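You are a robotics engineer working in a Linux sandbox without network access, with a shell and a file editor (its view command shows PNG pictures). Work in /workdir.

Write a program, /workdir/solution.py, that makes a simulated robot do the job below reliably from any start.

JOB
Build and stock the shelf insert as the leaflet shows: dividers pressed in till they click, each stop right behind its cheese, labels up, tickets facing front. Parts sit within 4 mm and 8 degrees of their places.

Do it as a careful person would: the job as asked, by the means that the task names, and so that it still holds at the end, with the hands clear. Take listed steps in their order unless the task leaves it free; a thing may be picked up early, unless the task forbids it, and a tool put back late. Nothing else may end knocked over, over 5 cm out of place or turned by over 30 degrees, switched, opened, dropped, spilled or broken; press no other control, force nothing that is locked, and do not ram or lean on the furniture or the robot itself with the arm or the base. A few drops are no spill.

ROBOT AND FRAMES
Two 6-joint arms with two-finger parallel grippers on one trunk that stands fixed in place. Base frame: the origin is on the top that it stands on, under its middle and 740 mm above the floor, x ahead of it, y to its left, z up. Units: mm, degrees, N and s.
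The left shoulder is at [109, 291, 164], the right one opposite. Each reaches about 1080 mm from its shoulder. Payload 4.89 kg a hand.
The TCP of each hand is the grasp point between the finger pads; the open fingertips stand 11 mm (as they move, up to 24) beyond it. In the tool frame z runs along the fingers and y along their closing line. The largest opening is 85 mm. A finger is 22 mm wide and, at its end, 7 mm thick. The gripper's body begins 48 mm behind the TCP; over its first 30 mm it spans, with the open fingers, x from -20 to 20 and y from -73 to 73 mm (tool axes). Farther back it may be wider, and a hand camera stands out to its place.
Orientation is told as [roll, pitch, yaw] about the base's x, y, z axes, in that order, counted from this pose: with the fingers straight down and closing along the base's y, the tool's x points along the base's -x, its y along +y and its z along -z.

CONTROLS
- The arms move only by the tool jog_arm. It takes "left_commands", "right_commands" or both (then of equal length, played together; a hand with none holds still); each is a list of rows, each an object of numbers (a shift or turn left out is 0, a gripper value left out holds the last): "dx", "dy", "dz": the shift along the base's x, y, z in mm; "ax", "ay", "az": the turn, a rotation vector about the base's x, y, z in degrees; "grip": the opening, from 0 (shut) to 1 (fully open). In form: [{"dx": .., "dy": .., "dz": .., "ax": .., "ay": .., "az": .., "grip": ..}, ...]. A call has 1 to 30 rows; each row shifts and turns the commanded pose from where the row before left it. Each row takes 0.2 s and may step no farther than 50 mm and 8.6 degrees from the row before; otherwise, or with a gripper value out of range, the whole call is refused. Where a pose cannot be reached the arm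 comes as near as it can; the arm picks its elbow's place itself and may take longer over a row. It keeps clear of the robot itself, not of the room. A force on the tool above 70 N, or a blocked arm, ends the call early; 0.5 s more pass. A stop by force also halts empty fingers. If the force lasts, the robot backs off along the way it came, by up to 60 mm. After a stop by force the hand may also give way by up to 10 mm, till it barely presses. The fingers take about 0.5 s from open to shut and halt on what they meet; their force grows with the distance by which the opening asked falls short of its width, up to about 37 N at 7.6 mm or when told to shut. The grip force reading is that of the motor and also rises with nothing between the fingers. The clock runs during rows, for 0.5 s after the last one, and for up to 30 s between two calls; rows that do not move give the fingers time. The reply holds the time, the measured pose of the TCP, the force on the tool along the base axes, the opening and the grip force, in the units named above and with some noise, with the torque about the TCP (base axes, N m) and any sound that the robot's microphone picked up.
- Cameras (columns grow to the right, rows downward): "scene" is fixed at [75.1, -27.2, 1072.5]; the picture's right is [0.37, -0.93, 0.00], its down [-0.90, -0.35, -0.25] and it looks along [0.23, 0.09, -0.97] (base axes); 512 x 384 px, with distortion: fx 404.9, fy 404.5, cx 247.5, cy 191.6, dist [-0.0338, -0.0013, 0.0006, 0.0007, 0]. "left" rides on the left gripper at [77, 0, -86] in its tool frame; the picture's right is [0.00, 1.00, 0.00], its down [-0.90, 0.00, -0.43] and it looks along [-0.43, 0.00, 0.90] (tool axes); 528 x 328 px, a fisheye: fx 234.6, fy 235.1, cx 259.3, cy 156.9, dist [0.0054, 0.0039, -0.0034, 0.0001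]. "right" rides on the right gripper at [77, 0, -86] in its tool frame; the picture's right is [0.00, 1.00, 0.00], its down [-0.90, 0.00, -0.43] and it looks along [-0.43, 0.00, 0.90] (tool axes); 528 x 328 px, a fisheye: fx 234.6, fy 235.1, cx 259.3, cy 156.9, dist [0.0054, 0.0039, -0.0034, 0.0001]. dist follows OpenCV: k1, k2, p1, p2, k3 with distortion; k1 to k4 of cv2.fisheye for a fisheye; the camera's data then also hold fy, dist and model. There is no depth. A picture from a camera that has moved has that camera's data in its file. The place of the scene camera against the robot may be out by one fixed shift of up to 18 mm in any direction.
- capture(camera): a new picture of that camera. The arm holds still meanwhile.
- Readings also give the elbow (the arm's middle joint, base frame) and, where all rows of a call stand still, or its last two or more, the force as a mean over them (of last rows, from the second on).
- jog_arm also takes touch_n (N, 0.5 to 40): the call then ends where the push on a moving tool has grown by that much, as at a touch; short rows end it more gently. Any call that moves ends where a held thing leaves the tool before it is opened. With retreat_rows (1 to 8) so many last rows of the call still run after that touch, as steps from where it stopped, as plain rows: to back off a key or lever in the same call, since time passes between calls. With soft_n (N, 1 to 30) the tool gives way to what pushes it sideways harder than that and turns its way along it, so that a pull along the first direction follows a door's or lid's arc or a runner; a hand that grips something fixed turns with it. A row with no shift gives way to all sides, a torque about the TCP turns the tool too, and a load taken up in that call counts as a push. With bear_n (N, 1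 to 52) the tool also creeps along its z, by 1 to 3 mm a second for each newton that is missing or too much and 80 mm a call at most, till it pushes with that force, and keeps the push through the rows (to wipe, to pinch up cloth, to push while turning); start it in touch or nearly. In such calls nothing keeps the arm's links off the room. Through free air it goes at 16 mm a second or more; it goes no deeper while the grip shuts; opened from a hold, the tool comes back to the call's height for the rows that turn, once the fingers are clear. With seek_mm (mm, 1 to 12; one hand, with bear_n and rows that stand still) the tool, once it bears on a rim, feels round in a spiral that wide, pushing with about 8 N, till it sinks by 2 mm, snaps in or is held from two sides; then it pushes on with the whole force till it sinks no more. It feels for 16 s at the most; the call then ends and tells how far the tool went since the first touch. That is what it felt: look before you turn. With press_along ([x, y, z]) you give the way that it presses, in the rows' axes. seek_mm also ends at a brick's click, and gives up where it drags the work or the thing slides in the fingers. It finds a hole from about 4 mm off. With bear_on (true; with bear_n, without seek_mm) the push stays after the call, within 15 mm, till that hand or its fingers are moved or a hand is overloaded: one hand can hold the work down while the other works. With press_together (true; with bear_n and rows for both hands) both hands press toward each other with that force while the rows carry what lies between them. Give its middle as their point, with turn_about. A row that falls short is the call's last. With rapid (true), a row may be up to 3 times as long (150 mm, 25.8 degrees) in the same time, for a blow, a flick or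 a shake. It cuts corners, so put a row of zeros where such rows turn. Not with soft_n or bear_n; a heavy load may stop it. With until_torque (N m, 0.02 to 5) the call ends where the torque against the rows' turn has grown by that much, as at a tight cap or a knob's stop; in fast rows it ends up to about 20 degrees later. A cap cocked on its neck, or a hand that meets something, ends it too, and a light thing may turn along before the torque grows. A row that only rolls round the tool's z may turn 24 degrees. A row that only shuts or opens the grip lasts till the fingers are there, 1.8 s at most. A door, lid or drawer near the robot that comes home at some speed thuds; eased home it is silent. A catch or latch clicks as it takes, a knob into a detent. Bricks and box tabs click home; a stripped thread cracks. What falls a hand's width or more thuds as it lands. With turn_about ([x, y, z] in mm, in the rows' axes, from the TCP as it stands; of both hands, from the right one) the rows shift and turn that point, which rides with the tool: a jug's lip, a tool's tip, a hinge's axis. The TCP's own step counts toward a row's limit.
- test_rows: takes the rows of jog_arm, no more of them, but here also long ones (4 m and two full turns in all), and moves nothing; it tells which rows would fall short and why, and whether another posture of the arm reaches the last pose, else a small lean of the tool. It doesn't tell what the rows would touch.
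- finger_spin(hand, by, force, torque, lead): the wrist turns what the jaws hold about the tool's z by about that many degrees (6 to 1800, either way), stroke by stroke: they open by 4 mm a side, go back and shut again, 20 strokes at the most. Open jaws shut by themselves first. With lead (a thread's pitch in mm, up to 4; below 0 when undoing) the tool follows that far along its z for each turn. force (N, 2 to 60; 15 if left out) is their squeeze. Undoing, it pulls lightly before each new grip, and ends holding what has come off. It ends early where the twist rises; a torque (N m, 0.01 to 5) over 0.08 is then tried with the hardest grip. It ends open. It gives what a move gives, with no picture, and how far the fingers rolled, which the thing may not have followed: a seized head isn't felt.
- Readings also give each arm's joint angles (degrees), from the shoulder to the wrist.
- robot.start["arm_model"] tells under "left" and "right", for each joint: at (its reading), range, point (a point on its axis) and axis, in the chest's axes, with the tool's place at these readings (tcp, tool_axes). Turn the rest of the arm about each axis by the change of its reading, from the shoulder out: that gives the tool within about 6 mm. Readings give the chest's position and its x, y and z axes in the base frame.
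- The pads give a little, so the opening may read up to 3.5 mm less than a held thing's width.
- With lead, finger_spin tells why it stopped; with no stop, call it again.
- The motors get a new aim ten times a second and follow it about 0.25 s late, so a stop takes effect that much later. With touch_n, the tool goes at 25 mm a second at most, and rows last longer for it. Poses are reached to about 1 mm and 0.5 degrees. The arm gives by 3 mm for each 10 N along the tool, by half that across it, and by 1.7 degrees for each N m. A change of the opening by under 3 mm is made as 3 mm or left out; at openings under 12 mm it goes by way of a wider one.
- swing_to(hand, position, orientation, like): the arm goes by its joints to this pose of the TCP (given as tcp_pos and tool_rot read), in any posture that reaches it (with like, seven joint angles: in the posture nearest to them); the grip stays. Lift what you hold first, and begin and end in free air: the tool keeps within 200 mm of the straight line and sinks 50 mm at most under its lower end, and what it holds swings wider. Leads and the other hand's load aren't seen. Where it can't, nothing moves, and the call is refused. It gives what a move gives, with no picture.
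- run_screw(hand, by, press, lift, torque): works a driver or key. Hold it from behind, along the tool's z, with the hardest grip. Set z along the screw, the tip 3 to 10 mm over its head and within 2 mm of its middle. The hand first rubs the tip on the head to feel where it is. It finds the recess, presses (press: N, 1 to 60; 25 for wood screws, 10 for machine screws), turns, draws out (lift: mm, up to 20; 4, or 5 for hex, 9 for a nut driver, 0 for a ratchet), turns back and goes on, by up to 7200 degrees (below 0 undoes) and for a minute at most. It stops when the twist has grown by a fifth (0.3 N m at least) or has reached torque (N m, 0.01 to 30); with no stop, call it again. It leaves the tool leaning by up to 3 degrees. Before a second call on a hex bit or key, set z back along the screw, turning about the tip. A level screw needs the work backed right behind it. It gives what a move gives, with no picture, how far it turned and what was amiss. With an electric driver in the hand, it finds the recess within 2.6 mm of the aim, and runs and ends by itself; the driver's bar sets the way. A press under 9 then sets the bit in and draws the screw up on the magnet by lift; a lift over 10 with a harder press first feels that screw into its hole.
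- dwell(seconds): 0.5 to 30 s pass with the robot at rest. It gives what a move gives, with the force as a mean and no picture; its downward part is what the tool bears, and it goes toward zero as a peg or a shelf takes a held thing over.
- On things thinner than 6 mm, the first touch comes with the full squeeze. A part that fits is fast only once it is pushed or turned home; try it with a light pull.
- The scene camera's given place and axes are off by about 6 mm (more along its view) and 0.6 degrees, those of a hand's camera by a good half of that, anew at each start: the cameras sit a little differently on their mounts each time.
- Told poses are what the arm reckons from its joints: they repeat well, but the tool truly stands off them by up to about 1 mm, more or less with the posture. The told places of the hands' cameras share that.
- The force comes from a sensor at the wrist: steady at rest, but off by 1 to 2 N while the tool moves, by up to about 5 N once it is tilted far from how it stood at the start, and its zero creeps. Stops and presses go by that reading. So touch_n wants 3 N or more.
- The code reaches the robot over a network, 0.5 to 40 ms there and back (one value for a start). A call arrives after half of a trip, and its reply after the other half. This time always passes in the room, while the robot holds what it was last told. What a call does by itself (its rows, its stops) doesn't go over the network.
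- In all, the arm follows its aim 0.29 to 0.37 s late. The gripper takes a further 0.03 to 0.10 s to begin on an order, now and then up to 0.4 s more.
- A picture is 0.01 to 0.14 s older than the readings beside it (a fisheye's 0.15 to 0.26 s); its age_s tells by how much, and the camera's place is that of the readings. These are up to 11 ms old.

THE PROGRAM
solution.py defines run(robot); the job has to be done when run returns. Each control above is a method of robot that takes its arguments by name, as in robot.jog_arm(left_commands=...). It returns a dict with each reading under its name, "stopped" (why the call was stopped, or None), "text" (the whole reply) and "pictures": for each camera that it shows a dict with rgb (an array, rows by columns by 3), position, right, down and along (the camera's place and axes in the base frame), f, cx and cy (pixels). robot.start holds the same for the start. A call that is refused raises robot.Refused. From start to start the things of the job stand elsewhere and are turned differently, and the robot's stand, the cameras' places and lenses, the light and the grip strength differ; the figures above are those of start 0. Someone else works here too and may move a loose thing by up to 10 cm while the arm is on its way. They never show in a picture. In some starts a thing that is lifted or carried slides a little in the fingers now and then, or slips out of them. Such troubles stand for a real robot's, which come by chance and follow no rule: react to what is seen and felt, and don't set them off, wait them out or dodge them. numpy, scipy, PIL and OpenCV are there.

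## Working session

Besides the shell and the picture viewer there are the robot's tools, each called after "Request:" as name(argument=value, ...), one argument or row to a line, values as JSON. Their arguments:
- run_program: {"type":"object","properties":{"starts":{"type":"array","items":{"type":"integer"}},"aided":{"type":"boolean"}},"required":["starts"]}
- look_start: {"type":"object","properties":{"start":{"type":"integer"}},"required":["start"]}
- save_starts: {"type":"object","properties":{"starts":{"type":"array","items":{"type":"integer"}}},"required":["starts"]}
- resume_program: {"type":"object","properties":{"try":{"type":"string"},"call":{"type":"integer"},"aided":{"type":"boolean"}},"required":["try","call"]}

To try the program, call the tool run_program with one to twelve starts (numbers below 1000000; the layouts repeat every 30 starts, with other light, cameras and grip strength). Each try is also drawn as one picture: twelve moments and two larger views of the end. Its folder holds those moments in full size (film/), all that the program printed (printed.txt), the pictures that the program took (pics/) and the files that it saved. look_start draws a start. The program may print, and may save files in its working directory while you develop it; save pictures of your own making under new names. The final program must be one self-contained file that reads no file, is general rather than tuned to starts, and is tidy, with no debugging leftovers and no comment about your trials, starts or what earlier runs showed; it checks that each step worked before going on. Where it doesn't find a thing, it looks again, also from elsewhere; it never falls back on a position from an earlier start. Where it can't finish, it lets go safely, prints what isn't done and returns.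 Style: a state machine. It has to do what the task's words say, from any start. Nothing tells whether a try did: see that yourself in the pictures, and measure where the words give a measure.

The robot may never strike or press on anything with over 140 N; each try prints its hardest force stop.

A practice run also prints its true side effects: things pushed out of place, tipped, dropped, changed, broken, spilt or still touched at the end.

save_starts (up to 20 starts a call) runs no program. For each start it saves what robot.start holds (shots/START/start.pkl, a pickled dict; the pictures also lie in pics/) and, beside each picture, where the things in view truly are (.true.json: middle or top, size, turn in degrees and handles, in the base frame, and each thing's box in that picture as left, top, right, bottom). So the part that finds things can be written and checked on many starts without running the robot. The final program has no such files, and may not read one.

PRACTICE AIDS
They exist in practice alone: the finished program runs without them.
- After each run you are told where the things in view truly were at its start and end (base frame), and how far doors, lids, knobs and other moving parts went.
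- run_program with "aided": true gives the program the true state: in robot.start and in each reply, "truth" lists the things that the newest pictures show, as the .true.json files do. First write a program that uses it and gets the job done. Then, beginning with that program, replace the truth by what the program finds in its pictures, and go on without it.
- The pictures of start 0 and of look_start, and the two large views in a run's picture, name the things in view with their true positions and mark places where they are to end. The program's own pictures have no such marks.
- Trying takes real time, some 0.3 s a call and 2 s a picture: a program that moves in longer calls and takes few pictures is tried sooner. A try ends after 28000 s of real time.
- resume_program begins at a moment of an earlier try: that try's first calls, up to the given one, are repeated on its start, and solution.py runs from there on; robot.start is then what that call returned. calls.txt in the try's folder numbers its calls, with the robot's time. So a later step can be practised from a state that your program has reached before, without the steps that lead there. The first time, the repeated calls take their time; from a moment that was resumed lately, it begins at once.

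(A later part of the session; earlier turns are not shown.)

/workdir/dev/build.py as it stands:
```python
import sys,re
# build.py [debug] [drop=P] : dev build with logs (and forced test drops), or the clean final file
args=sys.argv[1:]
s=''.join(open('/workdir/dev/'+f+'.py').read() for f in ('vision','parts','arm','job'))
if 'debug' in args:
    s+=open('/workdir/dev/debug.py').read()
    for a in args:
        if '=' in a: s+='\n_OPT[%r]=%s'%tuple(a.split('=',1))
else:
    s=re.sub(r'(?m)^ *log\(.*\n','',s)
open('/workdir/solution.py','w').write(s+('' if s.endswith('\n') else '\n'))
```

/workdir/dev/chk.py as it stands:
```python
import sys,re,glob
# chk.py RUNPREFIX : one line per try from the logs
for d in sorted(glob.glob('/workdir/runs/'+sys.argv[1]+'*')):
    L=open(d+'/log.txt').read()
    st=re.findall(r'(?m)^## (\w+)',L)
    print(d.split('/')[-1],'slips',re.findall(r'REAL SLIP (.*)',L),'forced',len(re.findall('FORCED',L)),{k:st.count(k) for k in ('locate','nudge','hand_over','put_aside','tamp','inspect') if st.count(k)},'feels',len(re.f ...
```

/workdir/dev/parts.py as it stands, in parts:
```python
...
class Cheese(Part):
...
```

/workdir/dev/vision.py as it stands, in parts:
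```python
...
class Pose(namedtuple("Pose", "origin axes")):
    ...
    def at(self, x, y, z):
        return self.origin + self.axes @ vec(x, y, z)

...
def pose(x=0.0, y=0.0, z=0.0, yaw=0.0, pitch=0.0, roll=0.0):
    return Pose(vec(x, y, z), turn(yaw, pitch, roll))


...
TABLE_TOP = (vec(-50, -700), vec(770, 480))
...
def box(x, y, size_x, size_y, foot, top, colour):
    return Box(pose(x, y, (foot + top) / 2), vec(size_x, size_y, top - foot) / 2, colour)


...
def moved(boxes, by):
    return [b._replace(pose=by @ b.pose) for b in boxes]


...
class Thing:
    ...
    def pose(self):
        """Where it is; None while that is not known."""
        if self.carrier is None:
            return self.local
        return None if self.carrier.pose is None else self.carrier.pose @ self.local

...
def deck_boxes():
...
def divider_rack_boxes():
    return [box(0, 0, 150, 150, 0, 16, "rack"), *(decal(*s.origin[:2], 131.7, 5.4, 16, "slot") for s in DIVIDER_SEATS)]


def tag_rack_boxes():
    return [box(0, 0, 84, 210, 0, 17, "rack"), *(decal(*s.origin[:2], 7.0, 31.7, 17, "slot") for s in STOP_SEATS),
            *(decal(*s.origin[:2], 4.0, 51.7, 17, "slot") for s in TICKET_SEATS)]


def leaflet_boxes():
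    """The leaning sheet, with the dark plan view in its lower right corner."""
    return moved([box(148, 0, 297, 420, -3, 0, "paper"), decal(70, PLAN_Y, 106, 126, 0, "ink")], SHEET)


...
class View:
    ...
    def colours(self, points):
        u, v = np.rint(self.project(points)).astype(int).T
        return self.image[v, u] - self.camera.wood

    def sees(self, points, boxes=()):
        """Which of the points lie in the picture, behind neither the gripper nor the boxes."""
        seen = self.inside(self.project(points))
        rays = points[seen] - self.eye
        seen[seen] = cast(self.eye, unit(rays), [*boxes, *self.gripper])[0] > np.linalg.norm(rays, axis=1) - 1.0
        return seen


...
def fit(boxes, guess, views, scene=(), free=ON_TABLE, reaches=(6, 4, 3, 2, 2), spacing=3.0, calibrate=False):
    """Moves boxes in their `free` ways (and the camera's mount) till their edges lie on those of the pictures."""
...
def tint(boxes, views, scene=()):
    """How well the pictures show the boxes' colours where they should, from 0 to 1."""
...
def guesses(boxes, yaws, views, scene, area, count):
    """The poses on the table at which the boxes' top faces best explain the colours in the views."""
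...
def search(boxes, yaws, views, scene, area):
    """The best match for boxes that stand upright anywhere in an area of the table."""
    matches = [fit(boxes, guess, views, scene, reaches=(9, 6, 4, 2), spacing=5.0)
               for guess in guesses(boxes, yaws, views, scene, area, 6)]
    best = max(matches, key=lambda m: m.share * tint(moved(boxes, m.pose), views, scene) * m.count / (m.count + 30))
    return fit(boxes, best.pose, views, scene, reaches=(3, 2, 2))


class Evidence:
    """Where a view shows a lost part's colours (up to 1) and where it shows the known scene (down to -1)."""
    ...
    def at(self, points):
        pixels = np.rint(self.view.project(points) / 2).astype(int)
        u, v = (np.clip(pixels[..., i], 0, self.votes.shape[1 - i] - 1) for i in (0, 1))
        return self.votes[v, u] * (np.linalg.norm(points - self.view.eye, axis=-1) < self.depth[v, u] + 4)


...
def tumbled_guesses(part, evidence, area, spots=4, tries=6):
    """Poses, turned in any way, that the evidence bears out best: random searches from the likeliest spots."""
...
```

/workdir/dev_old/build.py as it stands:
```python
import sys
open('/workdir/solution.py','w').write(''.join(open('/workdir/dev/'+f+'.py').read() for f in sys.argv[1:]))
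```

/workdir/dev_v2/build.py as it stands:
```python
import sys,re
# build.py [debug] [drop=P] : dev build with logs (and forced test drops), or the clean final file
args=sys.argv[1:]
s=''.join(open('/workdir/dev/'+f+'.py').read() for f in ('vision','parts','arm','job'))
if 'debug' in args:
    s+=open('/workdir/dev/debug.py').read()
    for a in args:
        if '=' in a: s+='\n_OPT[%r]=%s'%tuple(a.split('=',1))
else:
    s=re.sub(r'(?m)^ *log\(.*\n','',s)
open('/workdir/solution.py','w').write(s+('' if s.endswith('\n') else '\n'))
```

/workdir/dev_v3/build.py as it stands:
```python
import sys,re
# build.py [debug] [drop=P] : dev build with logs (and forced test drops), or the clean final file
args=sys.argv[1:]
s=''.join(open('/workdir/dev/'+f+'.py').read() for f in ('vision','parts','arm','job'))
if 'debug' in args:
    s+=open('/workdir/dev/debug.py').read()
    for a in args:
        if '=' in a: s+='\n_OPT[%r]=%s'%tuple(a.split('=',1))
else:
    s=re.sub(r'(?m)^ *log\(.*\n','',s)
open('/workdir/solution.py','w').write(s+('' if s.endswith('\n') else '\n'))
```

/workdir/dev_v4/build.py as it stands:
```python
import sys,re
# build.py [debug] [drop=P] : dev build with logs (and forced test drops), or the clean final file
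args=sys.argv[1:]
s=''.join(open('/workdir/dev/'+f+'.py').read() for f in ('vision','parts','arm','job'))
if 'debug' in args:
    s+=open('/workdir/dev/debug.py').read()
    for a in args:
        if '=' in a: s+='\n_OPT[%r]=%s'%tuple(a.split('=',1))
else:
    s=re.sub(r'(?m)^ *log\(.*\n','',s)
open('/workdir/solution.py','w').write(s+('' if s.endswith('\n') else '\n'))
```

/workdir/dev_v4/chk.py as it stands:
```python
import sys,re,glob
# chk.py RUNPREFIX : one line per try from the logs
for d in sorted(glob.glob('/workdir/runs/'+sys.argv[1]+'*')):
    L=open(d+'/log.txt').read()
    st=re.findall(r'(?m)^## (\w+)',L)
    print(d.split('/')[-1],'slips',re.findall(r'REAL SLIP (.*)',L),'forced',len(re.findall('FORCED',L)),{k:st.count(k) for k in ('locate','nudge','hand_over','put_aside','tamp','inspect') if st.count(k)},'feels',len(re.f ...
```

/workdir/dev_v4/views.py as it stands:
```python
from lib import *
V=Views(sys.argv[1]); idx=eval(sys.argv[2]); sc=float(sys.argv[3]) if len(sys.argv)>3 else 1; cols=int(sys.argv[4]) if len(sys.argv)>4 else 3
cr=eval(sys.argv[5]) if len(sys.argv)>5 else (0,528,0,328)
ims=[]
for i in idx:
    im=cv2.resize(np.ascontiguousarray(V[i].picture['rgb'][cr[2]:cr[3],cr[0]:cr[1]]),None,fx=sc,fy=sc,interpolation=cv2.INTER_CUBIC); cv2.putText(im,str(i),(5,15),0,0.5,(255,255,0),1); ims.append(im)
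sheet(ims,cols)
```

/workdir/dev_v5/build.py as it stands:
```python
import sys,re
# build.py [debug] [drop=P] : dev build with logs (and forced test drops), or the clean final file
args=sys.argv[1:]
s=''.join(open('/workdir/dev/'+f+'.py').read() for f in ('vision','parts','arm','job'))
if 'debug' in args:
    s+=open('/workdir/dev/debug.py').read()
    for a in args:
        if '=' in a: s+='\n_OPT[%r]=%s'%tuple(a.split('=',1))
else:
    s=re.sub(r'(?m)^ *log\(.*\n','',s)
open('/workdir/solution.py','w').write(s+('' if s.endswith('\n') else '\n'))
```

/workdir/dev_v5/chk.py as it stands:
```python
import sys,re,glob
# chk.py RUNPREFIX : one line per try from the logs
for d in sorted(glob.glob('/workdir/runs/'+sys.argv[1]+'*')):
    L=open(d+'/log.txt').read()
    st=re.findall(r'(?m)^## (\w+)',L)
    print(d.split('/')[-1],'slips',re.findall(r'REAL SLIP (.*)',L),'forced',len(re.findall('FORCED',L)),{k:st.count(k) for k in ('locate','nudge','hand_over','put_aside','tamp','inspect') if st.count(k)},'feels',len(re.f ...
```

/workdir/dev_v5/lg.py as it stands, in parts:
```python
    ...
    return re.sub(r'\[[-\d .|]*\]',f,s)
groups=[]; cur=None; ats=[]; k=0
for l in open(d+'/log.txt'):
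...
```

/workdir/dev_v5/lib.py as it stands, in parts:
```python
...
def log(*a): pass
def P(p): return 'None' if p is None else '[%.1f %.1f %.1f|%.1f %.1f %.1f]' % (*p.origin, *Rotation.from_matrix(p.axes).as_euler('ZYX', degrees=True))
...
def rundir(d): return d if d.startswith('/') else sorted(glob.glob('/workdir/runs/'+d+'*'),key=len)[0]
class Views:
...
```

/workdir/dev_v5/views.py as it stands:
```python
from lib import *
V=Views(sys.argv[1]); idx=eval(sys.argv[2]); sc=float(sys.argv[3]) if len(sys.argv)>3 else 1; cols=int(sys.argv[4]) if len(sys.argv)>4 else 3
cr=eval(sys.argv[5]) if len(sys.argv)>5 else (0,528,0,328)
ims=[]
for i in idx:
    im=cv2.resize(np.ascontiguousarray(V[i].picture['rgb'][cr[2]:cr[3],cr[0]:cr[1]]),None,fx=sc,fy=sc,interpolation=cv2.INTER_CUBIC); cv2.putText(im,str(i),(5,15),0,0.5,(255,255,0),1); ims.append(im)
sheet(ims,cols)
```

Request:
run_program(
  starts=[57,1022,1009,52],
  aided=false,
)

```text
start 57: the program ran to its end; ended at 665 s after 394 calls; force stops 0; side effects: none; picture: runs/027_start57/film.png
truly, at the start (base frame, mm): lane stop middle [519.0, 224.0, 40.0], turned -72.0 degrees; colby ticket middle [490.0, 144.0, 27.0], turned -72.0 degrees; colby block middle [279.0, -411.0, 30.0], turned -23.0 degrees; lane stop middle [540.0, 159.0, 40.0], turned -72.0 degrees; havarti ticket middle [511.0, 79.0, 27.0], turned -72.0 degrees; havarti block middle [477.0, -239.0, 30.0], turned 86.0 degrees; lane stop middle [561.0, 95.0, 40.0], turned -72.0 degrees; pesto jack ticket middle [470.0, 209.0, 27.0], turned -72.0 degrees; pesto jack block middle [404.0, -372.0, 30.0], turned 3.0 degrees; lane divider middle [277.0, 141.0, 29.0], turned -55.0 degrees; lane divider middle [299.0, 110.0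, 29.0], turned -55.0 degrees; lane divider middle [320.0, 78.0, 29.0], turned -55.0 degrees; lane divider middle [342.0, 47.0, 29.0], turned -55.0 degrees; shelf insert leaflet middle [658.0, -249.0, 133.0], turned -93.0 degrees; shelf deck middle [344.0, -140.0, 13.0], turned -90.0 degrees; tag rack middle [515.0, 152.0, 9.0], turned -72.0 degrees
truly, at the end (base frame, mm): lane stop middle [373.0, -75.0, 41.0], turned -90.0 degrees; colby ticket middle [270.0, -76.0, 28.0], turned -90.0 degrees; colby block middle [331.0, -76.0, 48.0], turned 0.0 degrees; lane stop middle [398.0, -139.0, 41.0], turned -90.0 degrees; havarti ticket middle [269.0, -140.0, 28.0], turned -90.0 degrees; havarti block middle [344.0, -139.0, 48.0], turned -180.0 degrees; lane stop middle [348.0, -204.0, 41.0], turned -90.0 degrees; pesto jack ticket middle [269.0, -203.0, 28.0], turned -90.0 degrees; pesto jack block middle [319.0, -204.0, 48.0], turned 0.0 degrees; lane divider middle [355.0, -43.0, 30.0], turned -90.0 degrees; lane divider middle [355.0, -107.0, 30.0], turned -90.0 degrees; lane divider middle [355.0, -171.0, 30.0], turned -90.0 degrees; lane divider middle [355.0, -235.0, 30.0], turned -90.0 degrees; shelf deck middle [344.0, -139.0, 13.0], turned -90.0 degrees; divider rack middle [310.0, 94.0, 8.0], turned -55.0 degrees; shelf insert leaflet middle [658.0, -249.0, 133.0], turned -93.0 degrees
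The shelf insert is built and stocked.

start 1022: the program ran to its end; ended at 701 s after 414 calls; force stops 0; side effects: none; picture: runs/027_start1022/film.png
truly, at the start (base frame, mm): lane stop middle [475.0, 230.0, 40.0], turned -86.0 degrees; colby ticket middle [428.0, 158.0, 27.0], turned -86.0 degrees; colby block middle [154.0, -265.0, 30.0], turned -106.0 degrees; lane stop middle [480.0, 162.0, 40.0], turned -86.0 degrees; havarti ticket middle [434.0, 90.0, 27.0], turned -86.0 degrees; havarti block middle [422.0, -420.0, 30.0], turned 45.0 degrees; lane stop middle [485.0, 94.0, 40.0], turned -86.0 degrees; pesto jack ticket middle [423.0, 226.0, 27.0], turned -86.0 degrees; pesto jack block middle [256.0, -552.0, 30.0], turned -110.0 degrees; lane divider middle [180.0, 149.0, 29.0], turned -70.0 degrees; lane divider middle [193.0, 113.0, 29.0], turned -70.0 degrees; lane divider middle [205.0, 77.0, 29.0], turned -70.0 degrees; lane divider middle [218.0, 41.0, 29.0], turned -70.0 degrees; shelf insert leaflet middle [667.0, -176.0, 133.0], turned -87.0 degrees; shelf deck middle [344.0, -140.0, 13.0], turned -90.0 degrees; tag rack middle [454.0, 160.0, 9.0], turned -86.0 degrees
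truly, at the end (base frame, mm): lane stop middle [373.0, -75.0, 41.0], turned -90.0 degrees; colby ticket middle [270.0, -76.0, 28.0], turned -90.0 degrees; colby block middle [331.0, -76.0, 48.0], turned 0.0 degrees; lane stop middle [398.0, -140.0, 41.0], turned -90.0 degrees; havarti ticket middle [271.0, -140.0, 28.0], turned -90.0 degrees; havarti block middle [344.0, -140.0, 48.0], turned 0.0 degrees; lane stop middle [348.0, -203.0, 41.0], turned -90.0 degrees; pesto jack ticket middle [270.0, -204.0, 28.0], turned -90.0 degrees; pesto jack block middle [319.0, -203.0, 48.0], turned 180.0 degrees; lane divider middle [355.0, -44.0, 30.0], turned -90.0 degrees; lane divider middle [355.0, -108.0, 30.0], turned -90.0 degrees; lane divider middle [355.0, -172.0, 30.0], turned -90.0 degrees; lane divider middle [355.0, -236.0, 30.0], turned -90.0 degrees; shelf deck middle [344.0, -140.0, 13.0], turned -90.0 degrees; shelf insert leaflet middle [667.0, -176.0, 133.0], turned -87.0 degrees; divider rack middle [199.0, 96.0, 8.0], turned -70.0 degrees
The shelf insert is built and stocked.

start 1009: the program ran to its end; ended at 662 s after 409 calls; force stops 0; side effects: none; picture: runs/027_start1009/film.png
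truly, at the start (base frame, mm): lane stop middle [510.0, 222.0, 40.0], turned -121.0 degrees; colby ticket middle [430.0, 190.0, 27.0], turned -121.0 degrees; colby block middle [137.0, -271.0, 30.0], turned -4.0 degrees; lane stop middle [475.0, 163.0, 40.0], turned -121.0 degrees; havarti ticket middle [396.0, 132.0, 27.0], turned -121.0 degrees; havarti block middle [319.0, -259.0, 30.0], turned -11.0 degrees; lane stop middle [440.0, 105.0, 40.0], turned -121.0 degrees; pesto jack ticket middle [465.0, 248.0, 27.0], turned -121.0 degrees; pesto jack block middle [454.0, -166.0, 30.0], turned -42.0 degrees; lane divider middle [173.0, 186.0, 29.0], turned -81.0 degrees; lane divider middle [179.0, 148.0, 29.0], turned -81.0 degrees; lane divider middle [185.0, 111.0, 29.0], turned -81.0 degrees; lane divider middle [191.0, 73.0, 29.0], turned -81.0 degrees; shelf insert leaflet middle [629.0, -209.0, 133.0], turned -89.0 degrees; tag rack middle [453.0, 177.0, 9.0], turned -121.0 degrees; shelf deck middle [294.0, -90.0, 13.0], turned -90.0 degrees
truly, at the end (base frame, mm): lane stop middle [323.0, -25.0, 41.0], turned -90.0 degrees; colby ticket middle [221.0, -26.0, 28.0], turned -90.0 degrees; colby block middle [282.0, -26.0, 48.0], turned 0.0 degrees; lane stop middle [348.0, -90.0, 41.0], turned -90.0 degrees; havarti ticket middle [221.0, -89.0, 28.0], turned -90.0 degrees; havarti block middle [295.0, -89.0, 48.0], turned 0.0 degrees; lane stop middle [298.0, -154.0, 41.0], turned -90.0 degrees; pesto jack ticket middle [220.0, -154.0, 28.0], turned -90.0 degrees; pesto jack block middle [269.0, -154.0, 48.0], turned -1.0 degrees; lane divider middle [305.0, 7.0, 30.0], turned -90.0 degrees; lane divider middle [305.0, -57.0, 30.0], turned -90.0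 degrees; lane divider middle [305.0, -121.0, 30.0], turned -90.0 degrees; lane divider middle [305.0, -185.0, 30.0], turned -90.0 degrees; shelf deck middle [294.0, -89.0, 13.0], turned -90.0 degrees; divider rack middle [182.0, 131.0, 8.0], turned -81.0 degrees; shelf insert leaflet middle [629.0, -209.0, 133.0], turned -89.0 degrees
The shelf insert is built and stocked.

start 52: the program ran to its end; ended at 865 s after 491 calls; force stops 0; side effects: none; picture: runs/027_start52/film.png
truly, at the start (base frame, mm): lane stop middle [479.0, 271.0, 40.0], turned -72.0 degrees; colby ticket middle [451.0, 190.0, 27.0], turned -72.0 degrees; colby block middle [262.0, -273.0, 30.0], turned -34.0 degrees; lane stop middle [500.0, 206.0, 40.0], turned -72.0 degrees; havarti ticket middle [472.0, 126.0, 27.0], turned -72.0 degrees; havarti block middle [214.0, -422.0, 30.0], turned -13.0 degrees; lane stop middle [521.0, 142.0, 40.0], turned -72.0 degrees; pesto jack ticket middle [430.0, 255.0, 27.0], turned -72.0 degrees; pesto jack block middle [440.0, -495.0, 30.0], turned 149.0 degrees; lane divider middle [286.0, 179.0, 29.0], turned -81.0 degrees; lane divider middle [291.0, 142.0, 29.0], turned -81.0 degrees; lane divider middle [297.0, 104.0, 29.0], turned -81.0 degrees; lane divider middle [303.0, 67.0, 29.0], turned -81.0 degrees; shelf insert leaflet middle [637.0, -197.0, 133.0], turned -85.0 degrees; tag rack middle [475.0, 198.0, 9.0], turned -72.0 degrees
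truly, at the end (base frame, mm): lane stop middle [373.0, -26.0, 41.0], turned -90.0 degrees; colby ticket middle [270.0, -27.0, 28.0], turned -90.0 degrees; colby block middle [331.0, -27.0, 48.0], turned 0.0 degrees; lane stop middle [398.0, -90.0, 41.0], turned 90.0 degrees; havarti ticket middle [270.0, -91.0, 28.0], turned -90.0 degrees; havarti block middle [344.0, -91.0, 48.0], turned 180.0 degrees; lane stop middle [348.0, -154.0, 41.0], turned -90.0 degrees; pesto jack ticket middle [270.0, -154.0, 28.0], turned -90.0 degrees; pesto jack block middle [319.0, -155.0, 48.0], turned -180.0 degrees; lane divider middle [354.0, 6.0, 30.0], turned -90.0 degrees; lane divider middle [355.0, -58.0, 30.0], turned -90.0 degrees; lane divider middle [355.0, -122.0, 30.0], turned -90.0 degrees; lane divider middle [355.0, -186.0, 30.0], turned -90.0 degrees; shelf deck middle [344.0, -90.0, 13.0], turned -90.0 degrees; divider rack middle [295.0, 122.0, 8.0], turned -81.0 degrees; shelf insert leaflet middle [637.0, -197.0, 133.0], turned -85.0 degrees
solution.py:1343: UserWarning: Gimbal lock detected. Setting third angle to zero since it is not possible to uniquely determine all angles.
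  self.grasp = self.plan()
The shelf insert is built and stocked.
```

```bash
cd /workdir; python3 dev/chk.py 027 | cut -c1-150; python3 dev/lg.py 027_start52 'LOCATE|stop:' 700; for r in 57 1022 1009 52; do grep "^spot\|^calib\|^lanes" runs/027_start$r/log.txt | sed -E 's/\[[^]]*\|[^]]*\]//; s/^spot //' | cut -c1-70 | tr '\n' ';'; echo; done; python3 dev/lg.py 027_start57 'pesto:|colby:|havarti:' 400
```

```text
027_start1009 slips ['colby ticket'] forced 0 {'locate': 1, 'inspect': 1} feels 17 cpu 39 | The shelf insert is built and stocked.
027_start1022 slips [] forced 0 {'inspect': 1} feels 13 cpu 39 | The shelf insert is built and stocked.
027_start52 slips ['stop', 'colby ticket'] forced 0 {'locate': 3, 'hand_over': 1, 'inspect': 1} feels 16 cpu 60 | tting third angle to zero since it i
027_start57 slips [] forced 0 {'inspect': 1} feels 13 cpu 38 | The shelf insert is built and stocked.
4 stop: plan L [521 141 73|-72] s0 w6.0 hold [0 0] at -0 ver [0 0 -1|0 -1] 0.85 187
5 stop: plan L [500 206 73|-72] s0 w6.0 REAL SLIP 
   LOCATE guess [478 74 164] #0 loc [510 174 18|108 0 -58] 0.82 669 c0.93 m0.348
6 stop: plan L [488 167 45|18 32] s1 w50.0 
   HAND_OVER pass passed [0 1 1] 0.96 228 hold [0 0] at 1 ver [0 0 -1|-1] 0.86 173
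7 stop: plan L [478 269 73|-72] s0 w6.0 hold [0 0] at 13,4,0 ver [1 0 -1|0 -1] 0.82 188
10 colby ticket: plan L [449 189 52|-72] s0 w3.0 REAL SLIP 
   LOCATE guess [269 -27 113] ver [0 0 0|0 0 2] 0.97 369
13 havarti: plan L [212 -428 70|169] s0 w53.0 nofit havarti 
   LOCATE guess [212 -428 0] #1 loc [214 -423 0|-13] 0.84 670 c0.61 m1.036
deck  0.94 4206;calibrate  0.9704245092835914 [-1.73  0.71  1.41 -0.18 -0.19 -0.01];leaflet  0.59 1377;divider rack  0.94 1417;tag rack  0.87 1283;pesto  0.98 509;havarti  0.99 672;colby  0.83 654;lanes ['pesto', 'havarti', 'colby'] [0.39 0.58];calibrate  0.9182847279759387 [ 1.19  1.61 -1.72 -0.02  0.17 -0.38];
deck  0.67 3806;calibrate  0.9586370266320124 [ 5.13 -1.83 -5.42 -0.31  0.39  0.06];leaflet  0.55 1550;divider rack  0.87 1549;tag rack  0.8 2277;pesto  0.87 161;havarti  0.93 213;colby  0.85 515;lanes ['pesto', 'havarti', 'colby'] [0.38 0.64];calibrate  0.9805640662558508 [-1.5  -3.39  1.91 -0.42 -0.    0.15];
deck  0.68 4265;calibrate  0.9332635592229924 [-0.21 -2.67 -1.45 -0.33  0.21  0.66];leaflet  0.59 1677;divider rack  0.91 1382;tag rack  0.74 1132;pesto  0.82 706;havarti  0.67 709;colby  0.7 570;lanes ['pesto', 'havarti', 'colby'] [0.25 0.48];calibrate  0.9822777911802988 [ 0.22  2.55 -5.74  0.07 -0.08  0.06];
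deck  0.93 4048;calibrate  0.9799652488893418 [ 2.13 -3.83 -1.96 -0.03  0.55 -0.06];leaflet  0.58 1625;divider rack  0.94 1417;tag rack  0.82 1134;pesto  0.96 466;havarti  0.89 439;colby  0.87 859;lanes ['pesto', 'havarti', 'colby'] [0.33 0.57];calibrate  0.9888591392180017 [ 1.53  1.66  3.68 -0.18  0.19 -0.02];
10 pesto: plan L [405 -371 61|4] s0 w53.0 hold [0 0] at -0 ver [0 0 0|0 -1 1] 0.82 422
11 colby: plan L [280 -411 61|-24] s0 w53.0 hold [0 0] at -0 ver [0 1 0|0 0 1] 0.77 457
12 havarti: plan L [477 -239 70|-94] s0 w53.0 hold [1 0] at 6 ver [0 0 0] 0.83 425
```

```bash
cd /workdir; python3 dev/build.py debug "burn={'right':350}"
```

```text
(no output)
```

Request:
run_program(
  starts=[91,92,118,116,101],
  aided=false,
)

```text
start 91: the program ran to its end; ended at 895 s after 469 calls; force stops 0; side effects: none; picture: runs/028_start91/film.png
truly, at the start (base frame, mm): lane stop middle [429.0, 206.0, 40.0], turned -92.0 degrees; colby ticket middle [375.0, 139.0, 27.0], turned -92.0 degrees; colby block middle [435.0, -138.0, 30.0], turned 173.0 degrees; lane stop middle [427.0, 138.0, 40.0], turned -92.0 degrees; havarti ticket middle [373.0, 71.0, 27.0], turned -92.0 degrees; havarti block middle [291.0, -488.0, 30.0], turned -44.0 degrees; lane stop middle [425.0, 70.0, 40.0], turned -92.0 degrees; pesto jack ticket middle [377.0, 207.0, 27.0], turned -92.0 degrees; pesto jack block middle [338.0, -341.0, 30.0], turned -88.0 degrees; lane divider middle [165.0, 173.0, 29.0], turned -56.0 degrees; lane divider middle [186.0, 141.0, 29.0], turned -56.0 degrees; lane divider middle [208.0, 110.0, 29.0], turned -56.0 degrees; lane divider middle [229.0, 79.0, 29.0], turned -56.0 degrees; shelf insert leaflet middle [588.0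, -238.0, 133.0], turned -89.0 degrees; shelf deck middle [294.0, -140.0, 13.0], turned -90.0 degrees; tag rack middle [401.0, 139.0, 9.0], turned -92.0 degrees
truly, at the end (base frame, mm): lane stop middle [323.0, -76.0, 41.0], turned -90.0 degrees; colby ticket middle [220.0, -77.0, 28.0], turned -90.0 degrees; colby block middle [282.0, -76.0, 48.0], turned 180.0 degrees; lane stop middle [348.0, -140.0, 41.0], turned -90.0 degrees; havarti ticket middle [220.0, -141.0, 28.0], turned -90.0 degrees; havarti block middle [293.0, -141.0, 48.0], turned 0.0 degrees; lane stop middle [298.0, -204.0, 41.0], turned -90.0 degrees; pesto jack ticket middle [220.0, -204.0, 28.0], turned -90.0 degrees; pesto jack block middle [269.0, -205.0, 48.0], turned -1.0 degrees; lane divider middle [305.0, -44.0, 30.0], turned -90.0 degrees; lane divider middle [305.0, -108.0, 30.0], turned -90.0 degrees; lane divider middle [305.0, -172.0, 30.0], turned -90.0 degrees; lane divider middle [305.0, -236.0, 30.0], turned -90.0 degrees; shelf deck middle [294.0, -140.0, 13.0], turned -90.0 degrees; shelf insert leaflet middle [588.0, -238.0, 133.0], turned -89.0 degrees; divider rack middle [196.0, 126.0, 8.0], turned -55.0 degrees
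The shelf insert is built and stocked.

start 92: the program ran to its end; ended at 784 s after 432 calls; force stops 0; side effects: none; picture: runs/028_start92/film.png
truly, at the start (base frame, mm): lane stop middle [475.0, 230.0, 40.0], turned -86.0 degrees; colby ticket middle [428.0, 158.0, 27.0], turned -86.0 degrees; colby block middle [154.0, -265.0, 30.0], turned -106.0 degrees; lane stop middle [480.0, 162.0, 40.0], turned -86.0 degrees; havarti ticket middle [434.0, 90.0, 27.0], turned -86.0 degrees; havarti block middle [422.0, -420.0, 30.0], turned 45.0 degrees; lane stop middle [485.0, 94.0, 40.0], turned -86.0 degrees; pesto jack ticket middle [423.0, 226.0, 27.0], turned -86.0 degrees; pesto jack block middle [256.0, -552.0, 30.0], turned -110.0 degrees; lane divider middle [180.0, 149.0, 29.0], turned -70.0 degrees; lane divider middle [193.0, 113.0, 29.0], turned -70.0 degrees; lane divider middle [205.0, 77.0, 29.0], turned -70.0 degrees; lane divider middle [218.0, 41.0, 29.0], turned -70.0 degrees; shelf insert leaflet middle [667.0, -176.0, 133.0], turned -87.0 degrees; shelf deck middle [344.0, -140.0, 13.0], turned -90.0 degrees; tag rack middle [454.0, 160.0, 9.0], turned -86.0 degrees
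truly, at the end (base frame, mm): lane stop middle [373.0, -76.0, 41.0], turned -90.0 degrees; colby ticket middle [270.0, -77.0, 28.0], turned -90.0 degrees; colby block middle [331.0, -76.0, 48.0], turned 1.0 degrees; lane stop middle [399.0, -141.0, 41.0], turned -90.0 degrees; havarti ticket middle [270.0, -141.0, 28.0], turned -90.0 degrees; havarti block middle [345.0, -141.0, 48.0], turned 0.0 degrees; lane stop middle [349.0, -204.0, 41.0], turned -90.0 degrees; pesto jack ticket middle [270.0, -205.0, 28.0], turned -90.0 degrees; pesto jack block middle [320.0, -204.0, 48.0], turned -179.0 degrees; lane divider middle [355.0, -44.0, 30.0], turned -90.0 degrees; lane divider middle [355.0, -108.0, 30.0], turned -90.0 degrees; lane divider middle [356.0, -172.0, 30.0], turned -90.0 degrees; lane divider middle [356.0, -236.0, 30.0], turned -90.0 degrees; shelf deck middle [344.0, -140.0, 13.0], turned -90.0 degrees; shelf insert leaflet middle [667.0, -176.0, 133.0], turned -87.0 degrees; divider rack middle [199.0, 96.0, 8.0], turned -70.0 degrees
The shelf insert is built and stocked.

start 118: the program ran to its end; ended at 723 s after 411 calls; force stops 0; side effects: none; picture: runs/028_start118/film.png
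truly, at the start (base frame, mm): lane stop middle [482.0, 172.0, 40.0], turned -75.0 degrees; colby ticket middle [450.0, 93.0, 27.0], turned -75.0 degrees; colby block middle [219.0, -415.0, 30.0], turned 179.0 degrees; lane stop middle [500.0, 106.0, 40.0], turned -75.0 degrees; havarti ticket middle [468.0, 27.0, 27.0], turned -75.0 degrees; havarti block middle [481.0, -437.0, 30.0], turned -47.0 degrees; lane stop middle [518.0, 41.0, 40.0], turned -75.0 degrees; pesto jack ticket middle [432.0, 158.0, 27.0], turned -75.0 degrees; pesto jack block middle [497.0, -163.0, 30.0], turned 60.0 degrees; lane divider middle [295.0, 158.0, 29.0], turned -122.0 degrees; lane divider middle [275.0, 126.0, 29.0], turned -122.0 degrees; lane divider middle [254.0, 94.0, 29.0], turned -122.0 degrees; lane divider middle [234.0, 62.0, 29.0], turned -122.0 degrees; shelf insert leaflet middle [681.0, -112.0, 133.0], turned -91.0 degrees; shelf deck middle [344.0, -140.0, 13.0], turned -90.0 degrees; tag rack middle [475.0, 100.0, 9.0], turned -75.0 degrees
truly, at the end (base frame, mm): lane stop middle [373.0, -76.0, 41.0], turned -90.0 degrees; colby ticket middle [270.0, -77.0, 28.0], turned -90.0 degrees; colby block middle [332.0, -77.0, 48.0], turned 0.0 degrees; lane stop middle [398.0, -141.0, 41.0], turned -90.0 degrees; havarti ticket middle [271.0, -141.0, 28.0], turned -90.0 degrees; havarti block middle [345.0, -140.0, 48.0], turned 1.0 degrees; lane stop middle [349.0, -205.0, 41.0], turned -90.0 degrees; pesto jack ticket middle [271.0, -204.0, 28.0], turned -90.0 degrees; pesto jack block middle [320.0, -205.0, 48.0], turned 0.0 degrees; lane divider middle [355.0, -44.0, 30.0], turned -90.0 degrees; lane divider middle [355.0, -108.0, 30.0], turned -90.0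 degrees; lane divider middle [355.0, -172.0, 30.0], turned -90.0 degrees; lane divider middle [356.0, -236.0, 30.0], turned -90.0 degrees; shelf deck middle [344.0, -140.0, 13.0], turned -90.0 degrees; divider rack middle [265.0, 110.0, 8.0], turned -122.0 degrees; shelf insert leaflet middle [681.0, -112.0, 133.0], turned -91.0 degrees
The shelf insert is built and stocked.

start 116: the program ran to its end; ended at 98 s after 60 calls; force stops 0; side effects: none; picture: runs/028_start116/film.png
truly, at the start (base frame, mm): lane stop middle [532.0, 137.0, 40.0], turned -95.0 degrees; colby ticket middle [475.0, 74.0, 27.0], turned -95.0 degrees; colby block middle [492.0, -164.0, 30.0], turned 151.0 degrees; lane stop middle [527.0, 69.0, 40.0], turned -95.0 degrees; havarti ticket middle [469.0, 6.0, 27.0], turned -95.0 degrees; havarti block middle [438.0, -326.0, 30.0], turned -156.0 degrees; lane stop middle [521.0, 2.0, 40.0], turned -95.0 degrees; pesto jack ticket middle [480.0, 141.0, 27.0], turned -95.0 degrees; pesto jack block middle [178.0, -474.0, 30.0], turned 54.0 degrees; lane divider middle [228.0, 142.0, 29.0], turned -75.0 degrees; lane divider middle [237.0, 105.0, 29.0], turned -75.0 degrees; lane divider middle [247.0, 69.0, 29.0], turned -75.0 degrees; lane divider middle [257.0, 32.0, 29.0], turned -75.0 degrees; shelf insert leaflet middle [674.0, -221.0, 133.0], turned -87.0 degrees; tag rack middle [501.0, 72.0, 9.0], turned -95.0 degrees; shelf deck middle [344.0, -140.0, 13.0], turned -90.0 degrees
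truly, at the end (base frame, mm): lane stop middle [532.0, 137.0, 40.0], turned -95.0 degrees; colby ticket middle [475.0, 74.0, 27.0], turned -95.0 degrees; colby block middle [492.0, -164.0, 30.0], turned 151.0 degrees; lane stop middle [527.0, 69.0, 40.0], turned -95.0 degrees; havarti ticket middle [469.0, 6.0, 27.0], turned -95.0 degrees; havarti block middle [438.0, -326.0, 30.0], turned -156.0 degrees; lane stop middle [521.0, 2.0, 40.0], turned -95.0 degrees; pesto jack ticket middle [480.0, 141.0, 27.0], turned -95.0 degrees; pesto jack block middle [178.0, -474.0, 30.0], turned 54.0 degrees; lane divider middle [228.0, 142.0, 29.0], turned -75.0 degrees; lane divider middle [237.0, 105.0, 29.0], turned -75.0 degrees; lane divider middle [247.0, 69.0, 29.0], turned -75.0 degrees; lane divider middle [257.0, 32.0, 29.0], turned -75.0 degrees; shelf deck middle [344.0, -140.0, 13.0], turned -90.0 degrees; divider rack middle [242.0, 87.0, 8.0], turned -75.0 degrees; tag rack middle [501.0, 72.0, 9.0], turned -95.0 degrees
Stopped: not found: pesto
Not done: divider, divider, divider, divider, stop, stop, stop, pesto ticket, havarti ticket, colby ticket, pesto, havarti, colby

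start 101: the program ran to its end; ended at 743 s after 444 calls; force stops 0; side effects: none; picture: runs/028_start101/film.png
truly, at the start (base frame, mm): lane stop middle [535.0, 213.0, 40.0], turned -96.0 degrees; colby ticket middle [476.0, 151.0, 27.0], turned -96.0 degrees; colby block middle [171.0, -356.0, 30.0], turned 124.0 degrees; lane stop middle [528.0, 145.0, 40.0], turned -96.0 degrees; havarti ticket middle [468.0, 84.0, 27.0], turned -96.0 degrees; havarti block middle [451.0, -352.0, 30.0], turned -155.0 degrees; lane stop middle [520.0, 78.0, 40.0], turned -96.0 degrees; pesto jack ticket middle [484.0, 219.0, 27.0], turned -96.0 degrees; pesto jack block middle [303.0, -378.0, 30.0], turned -61.0 degrees; lane divider middle [297.0, 176.0, 29.0], turned -88.0 degrees; lane divider middle [298.0, 138.0, 29.0], turned -88.0 degrees; lane divider middle [299.0, 100.0, 29.0], turned -88.0 degrees; lane divider middle [301.0, 62.0, 29.0], turned -88.0 degrees; shelf insert leaflet middle [648.0, -243.0, 133.0], turned -93.0 degrees; tag rack middle [502.0, 148.0, 9.0], turned -96.0 degrees; shelf deck middle [344.0, -140.0, 13.0], turned -90.0 degrees
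truly, at the end (base frame, mm): lane stop middle [373.0, -75.0, 41.0], turned -90.0 degrees; colby ticket middle [270.0, -76.0, 28.0], turned -90.0 degrees; colby block middle [331.0, -76.0, 48.0], turned 0.0 degrees; lane stop middle [398.0, -140.0, 41.0], turned -90.0 degrees; havarti ticket middle [270.0, -140.0, 28.0], turned -90.0 degrees; havarti block middle [344.0, -140.0, 48.0], turned -180.0 degrees; lane stop middle [348.0, -204.0, 41.0], turned -90.0 degrees; pesto jack ticket middle [271.0, -203.0, 28.0], turned -90.0 degrees; pesto jack block middle [319.0, -205.0, 48.0], turned -1.0 degrees; lane divider middle [355.0, -43.0, 30.0], turned -90.0 degrees; lane divider middle [355.0, -107.0, 30.0], turned -90.0 degrees; lane divider middle [355.0, -171.0, 30.0], turned -90.0 degrees; lane divider middle [355.0, -235.0, 30.0], turned -90.0 degrees; shelf deck middle [344.0, -139.0, 13.0], turned -90.0 degrees; shelf insert leaflet middle [648.0, -243.0, 133.0], turned -93.0 degrees; divider rack middle [299.0, 119.0, 8.0], turned -88.0 degrees
The shelf insert is built and stocked.
```

```bash
cd /workdir; grep "^spot pesto\|^burn" runs/028_start116/log.txt | cut -c1-100; python3 dev/chk.py 028 | cut -c1-130; python3 dev/lg.py 028_start91 'LOCATE' 500; python3 dev/views.py 028_start116 "[0,1,2,7,9,10]" 0.8 3
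```

```text
burn {'right': 350}
spot pesto [-22.2 -224.2 0.0|89.7 0.0 0.0] 0.07 500
spot pesto [-22.2 -224.2 0.0|89.7 0.0 0.0] 0.07 500
spot pesto [-22.0 -219.6 0.0|-0.3 0.0 0.0] 0.07 506
spot pesto [-22.0 -219.6 0.0|-0.3 0.0 0.0] 0.07 506
028_start101 slips [] forced 0 {'locate': 1, 'put_aside': 1, 'inspect': 1} feels 14 cpu 55 | The shelf insert is built and stocked
028_start116 slips [] forced 0 {} feels 0 cpu 30 | ed: not found: pesto / Not done: divider, divider, divider, divider, stop, stop
028_start118 slips [] forced 0 {'inspect': 1} feels 13 cpu 40 | The shelf insert is built and stocked.
028_start91 slips [] forced 0 {'locate': 2, 'inspect': 1} feels 13 cpu 63 | The shelf insert is built and stocked.
028_start92 slips [] forced 0 {'inspect': 1} feels 19 cpu 39 | The shelf insert is built and stocked.Traceback (most recent call last):
  File "/workdir/dev/lg.py", line 37, in <module>
    cur.append(pz(l))
    ^^^^^^^^^^
AttributeError: 'NoneType' object has no attribute 'append'
```

View /workdir/tmp/v.png

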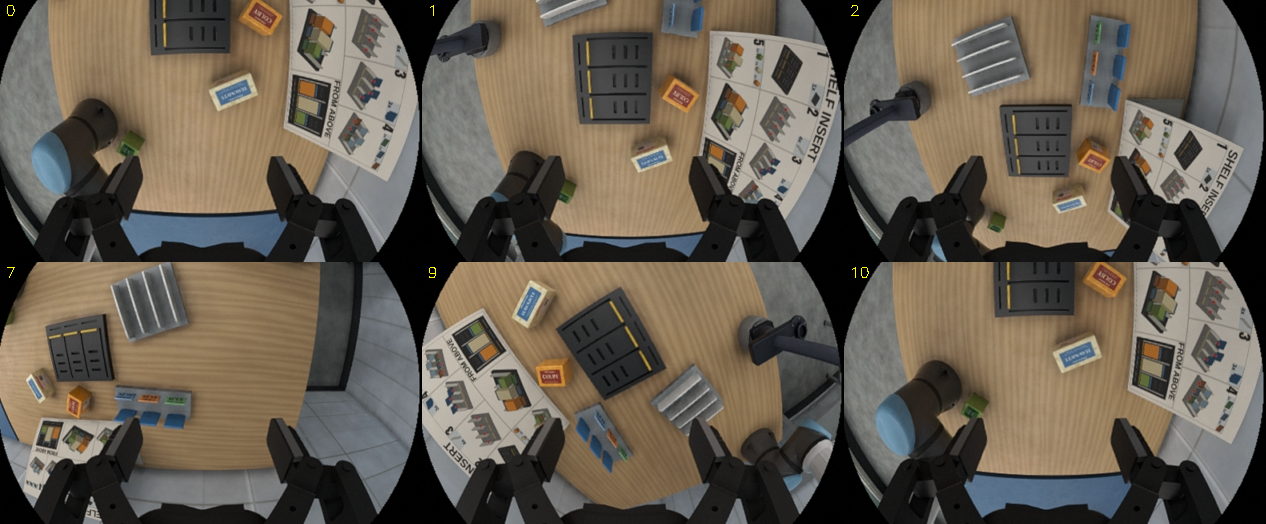

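```bash
cd /workdir/dev; sed -i 's/^groups=\[\]; cur=None/groups=[]; cur=[]/' lg.py; cat > t47.py <<'E'
from lib import *
r='028_start116'; V=Views(r); T=open(rundir(r)+'/log.txt').read()
num=lambda s:[float(x) for x in re.findall(r'-?\d+\.?\d*',s)]
g=lambda n:pose(*num(re.search(r'spot %s (\[.*?\])'%n,T).group(1)))
sc=moved(deck_boxes(),g('deck'))+moved(leaflet_boxes(),g('leaflet'))+moved(divider_rack_boxes(),g('divider rack'))+moved(tag_rack_boxes(),g('tag rack'))+moved(Cheese('havarti').boxes,g('havarti'))+moved(Cheese('colby').boxes,g('colby'))
c=Cheese('pesto'); vs=[V[i] for i in range(4)]
for p in guesses(c.boxes,c.yaws,vs,sc,TABLE_TOP,14): print(P(p),end=' ')
t=pose(178,-474,0,54); m=fit(c.boxes,t,vs,sc); print('\ntrue',P(m.pose),m.share,m.count,tint(moved(c.boxes,m.pose),vs,sc))
for v in vs:
    pts=np.array([t.at(0,0,60),t.at(0,22,60),t.at(60,0,0)]); s=v.sees(pts); print(s,v.colours(pts[s]).round(2).tolist())
bases=[box(60,y,160,160,0,300,None) for y in (420,-420)]
ev=[Evidence(v,c,sc+bases) for v in vs]
print([q.at(*c.middle).round().tolist() for q in tumbled_guesses(c,ev,TABLE_TOP)[:12:2]])
E
python3 t47.py; python3 lg.py 028_start91 LOCATE 500;  python3 lg.py 028_start101 LOCATE 500; grep -n "jog\|look" ../runs/028_start116/log.txt | sed -n 20,34p | cut -c1-90
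```

```text
[-34.0 -220.0 0.0|0.0 0.0 0.0] [-34.0 -340.0 0.0|0.0 0.0 0.0] [-30.0 -184.0 0.0|0.0 0.0 0.0] [-34.0 -116.0 0.0|0.0 0.0 0.0] [-34.0 -256.0 0.0|0.0 0.0 0.0] [-34.0 -224.0 0.0|90.0 0.0 0.0] [-30.0 -304.0 0.0|0.0 0.0 0.0] [-38.0 -216.0 0.0|135.0 0.0 0.0] [-34.0 -340.0 0.0|90.0 0.0 0.0] [-38.0 -216.0 0.0|45.0 0.0 0.0] [-34.0 116.0 0.0|0.0 0.0 0.0] [-34.0 -184.0 0.0|90.0 0.0 0.0] [-38.0 -360.0 0.0|135.0 0.0 0.0] [178.0 -476.0 0.0|52.5 0.0 0.0] 
true [178.9 -474.0 0.0|53.1 0.0 0.0] 0.9172149068181389 255 0.3452076729536403
[False  True  True] [[-0.34, -0.35, 0.29], [-0.04, 0.03, 0.03]]
[ True False  True] [[-0.68, -0.82, 0.12], [-0.05, 0.03, 0.04]]
[False False  True] [[-0.03, 0.02, 0.02]]
[False False False] []
[[178.0, -477.0, 30.0], [178.0, -475.0, 35.0], [175.0, -480.0, 25.0], [183.0, -471.0, 38.0], [180.0, -471.0, 36.0], [176.0, -472.0, 36.0]]
12 havarti: plan R [291 -490 70|-44] s0 w53.0 nofit havarti 
   LOCATE guess [291 -490 0] #0 loc [292 -489 -1|-44 0 2] 0.91 779 c0.61 m0.641
13 havarti: plan R [290 -491 69|-44 0 2] s0 w53.0 nofit havarti 
   LOCATE guess [292 -489 -1] #1 loc [292 -489 -1|-44 0 2] 0.91 790 c0.61 m0.646
11 colby: plan L [173 -354 45|-146 -15] s1 w71.0 
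   PUT_ASIDE aside [520 360 0|-55] [524 362 46|-145 -15] at -0 
   LOCATE guess [520 359 30] #0 loc [521 360 1|125 0 -1] 0.65 1517 c0.95 m0.856
24:   look 6 l
32:   jog l 17  [330.0 219.8 350.7|-0.1 0.1 -0.2] w 85.1 0.0 F [-0.1, -0.2, -0.1] t 62.0 
33:   look 7 l
34:   jog l 8  [430.3 49.9 350.5|-0.3 0.1 0.0] w 85.1 0.1 F [0.2, -0.2, 0.0] t 64.3 
35:   look 8 l
36:   jog l 11  [300.4 -139.7 350.3|59.9 -0.1 0.1] w 85.1 0.0 F [0.1, 0.0, 0.5] t 67.3 
37:   look 9 l
39:   jog l 23  [380.1 -299.8 349.9|-90.1 0.0 0.2] w 85.1 0.1 F [0.2, 0.0, -0.1] t 75.5 
40:   look 10 l
41:   jog l 7  [379.8 -130.4 350.4|-90.1 0.0 0.2] w 85.1 0.0 F [0.3, 0.1, 0.5] t 77.7 
42:   look 11 l
43:   jog l 7  [380.1 39.8 350.3|-90.1 0.0 0.2] w 85.1 0.0 F [0.2, -0.5, 0.1] t 79.8 
44:   look 12 l
45:   jog l 7  [380.1 209.9 350.3|-90.1 0.2 -0.2] w 85.1 0.1 F [-0.2, -0.7, 0.0] t 82.0 
46:   look 13 l
```

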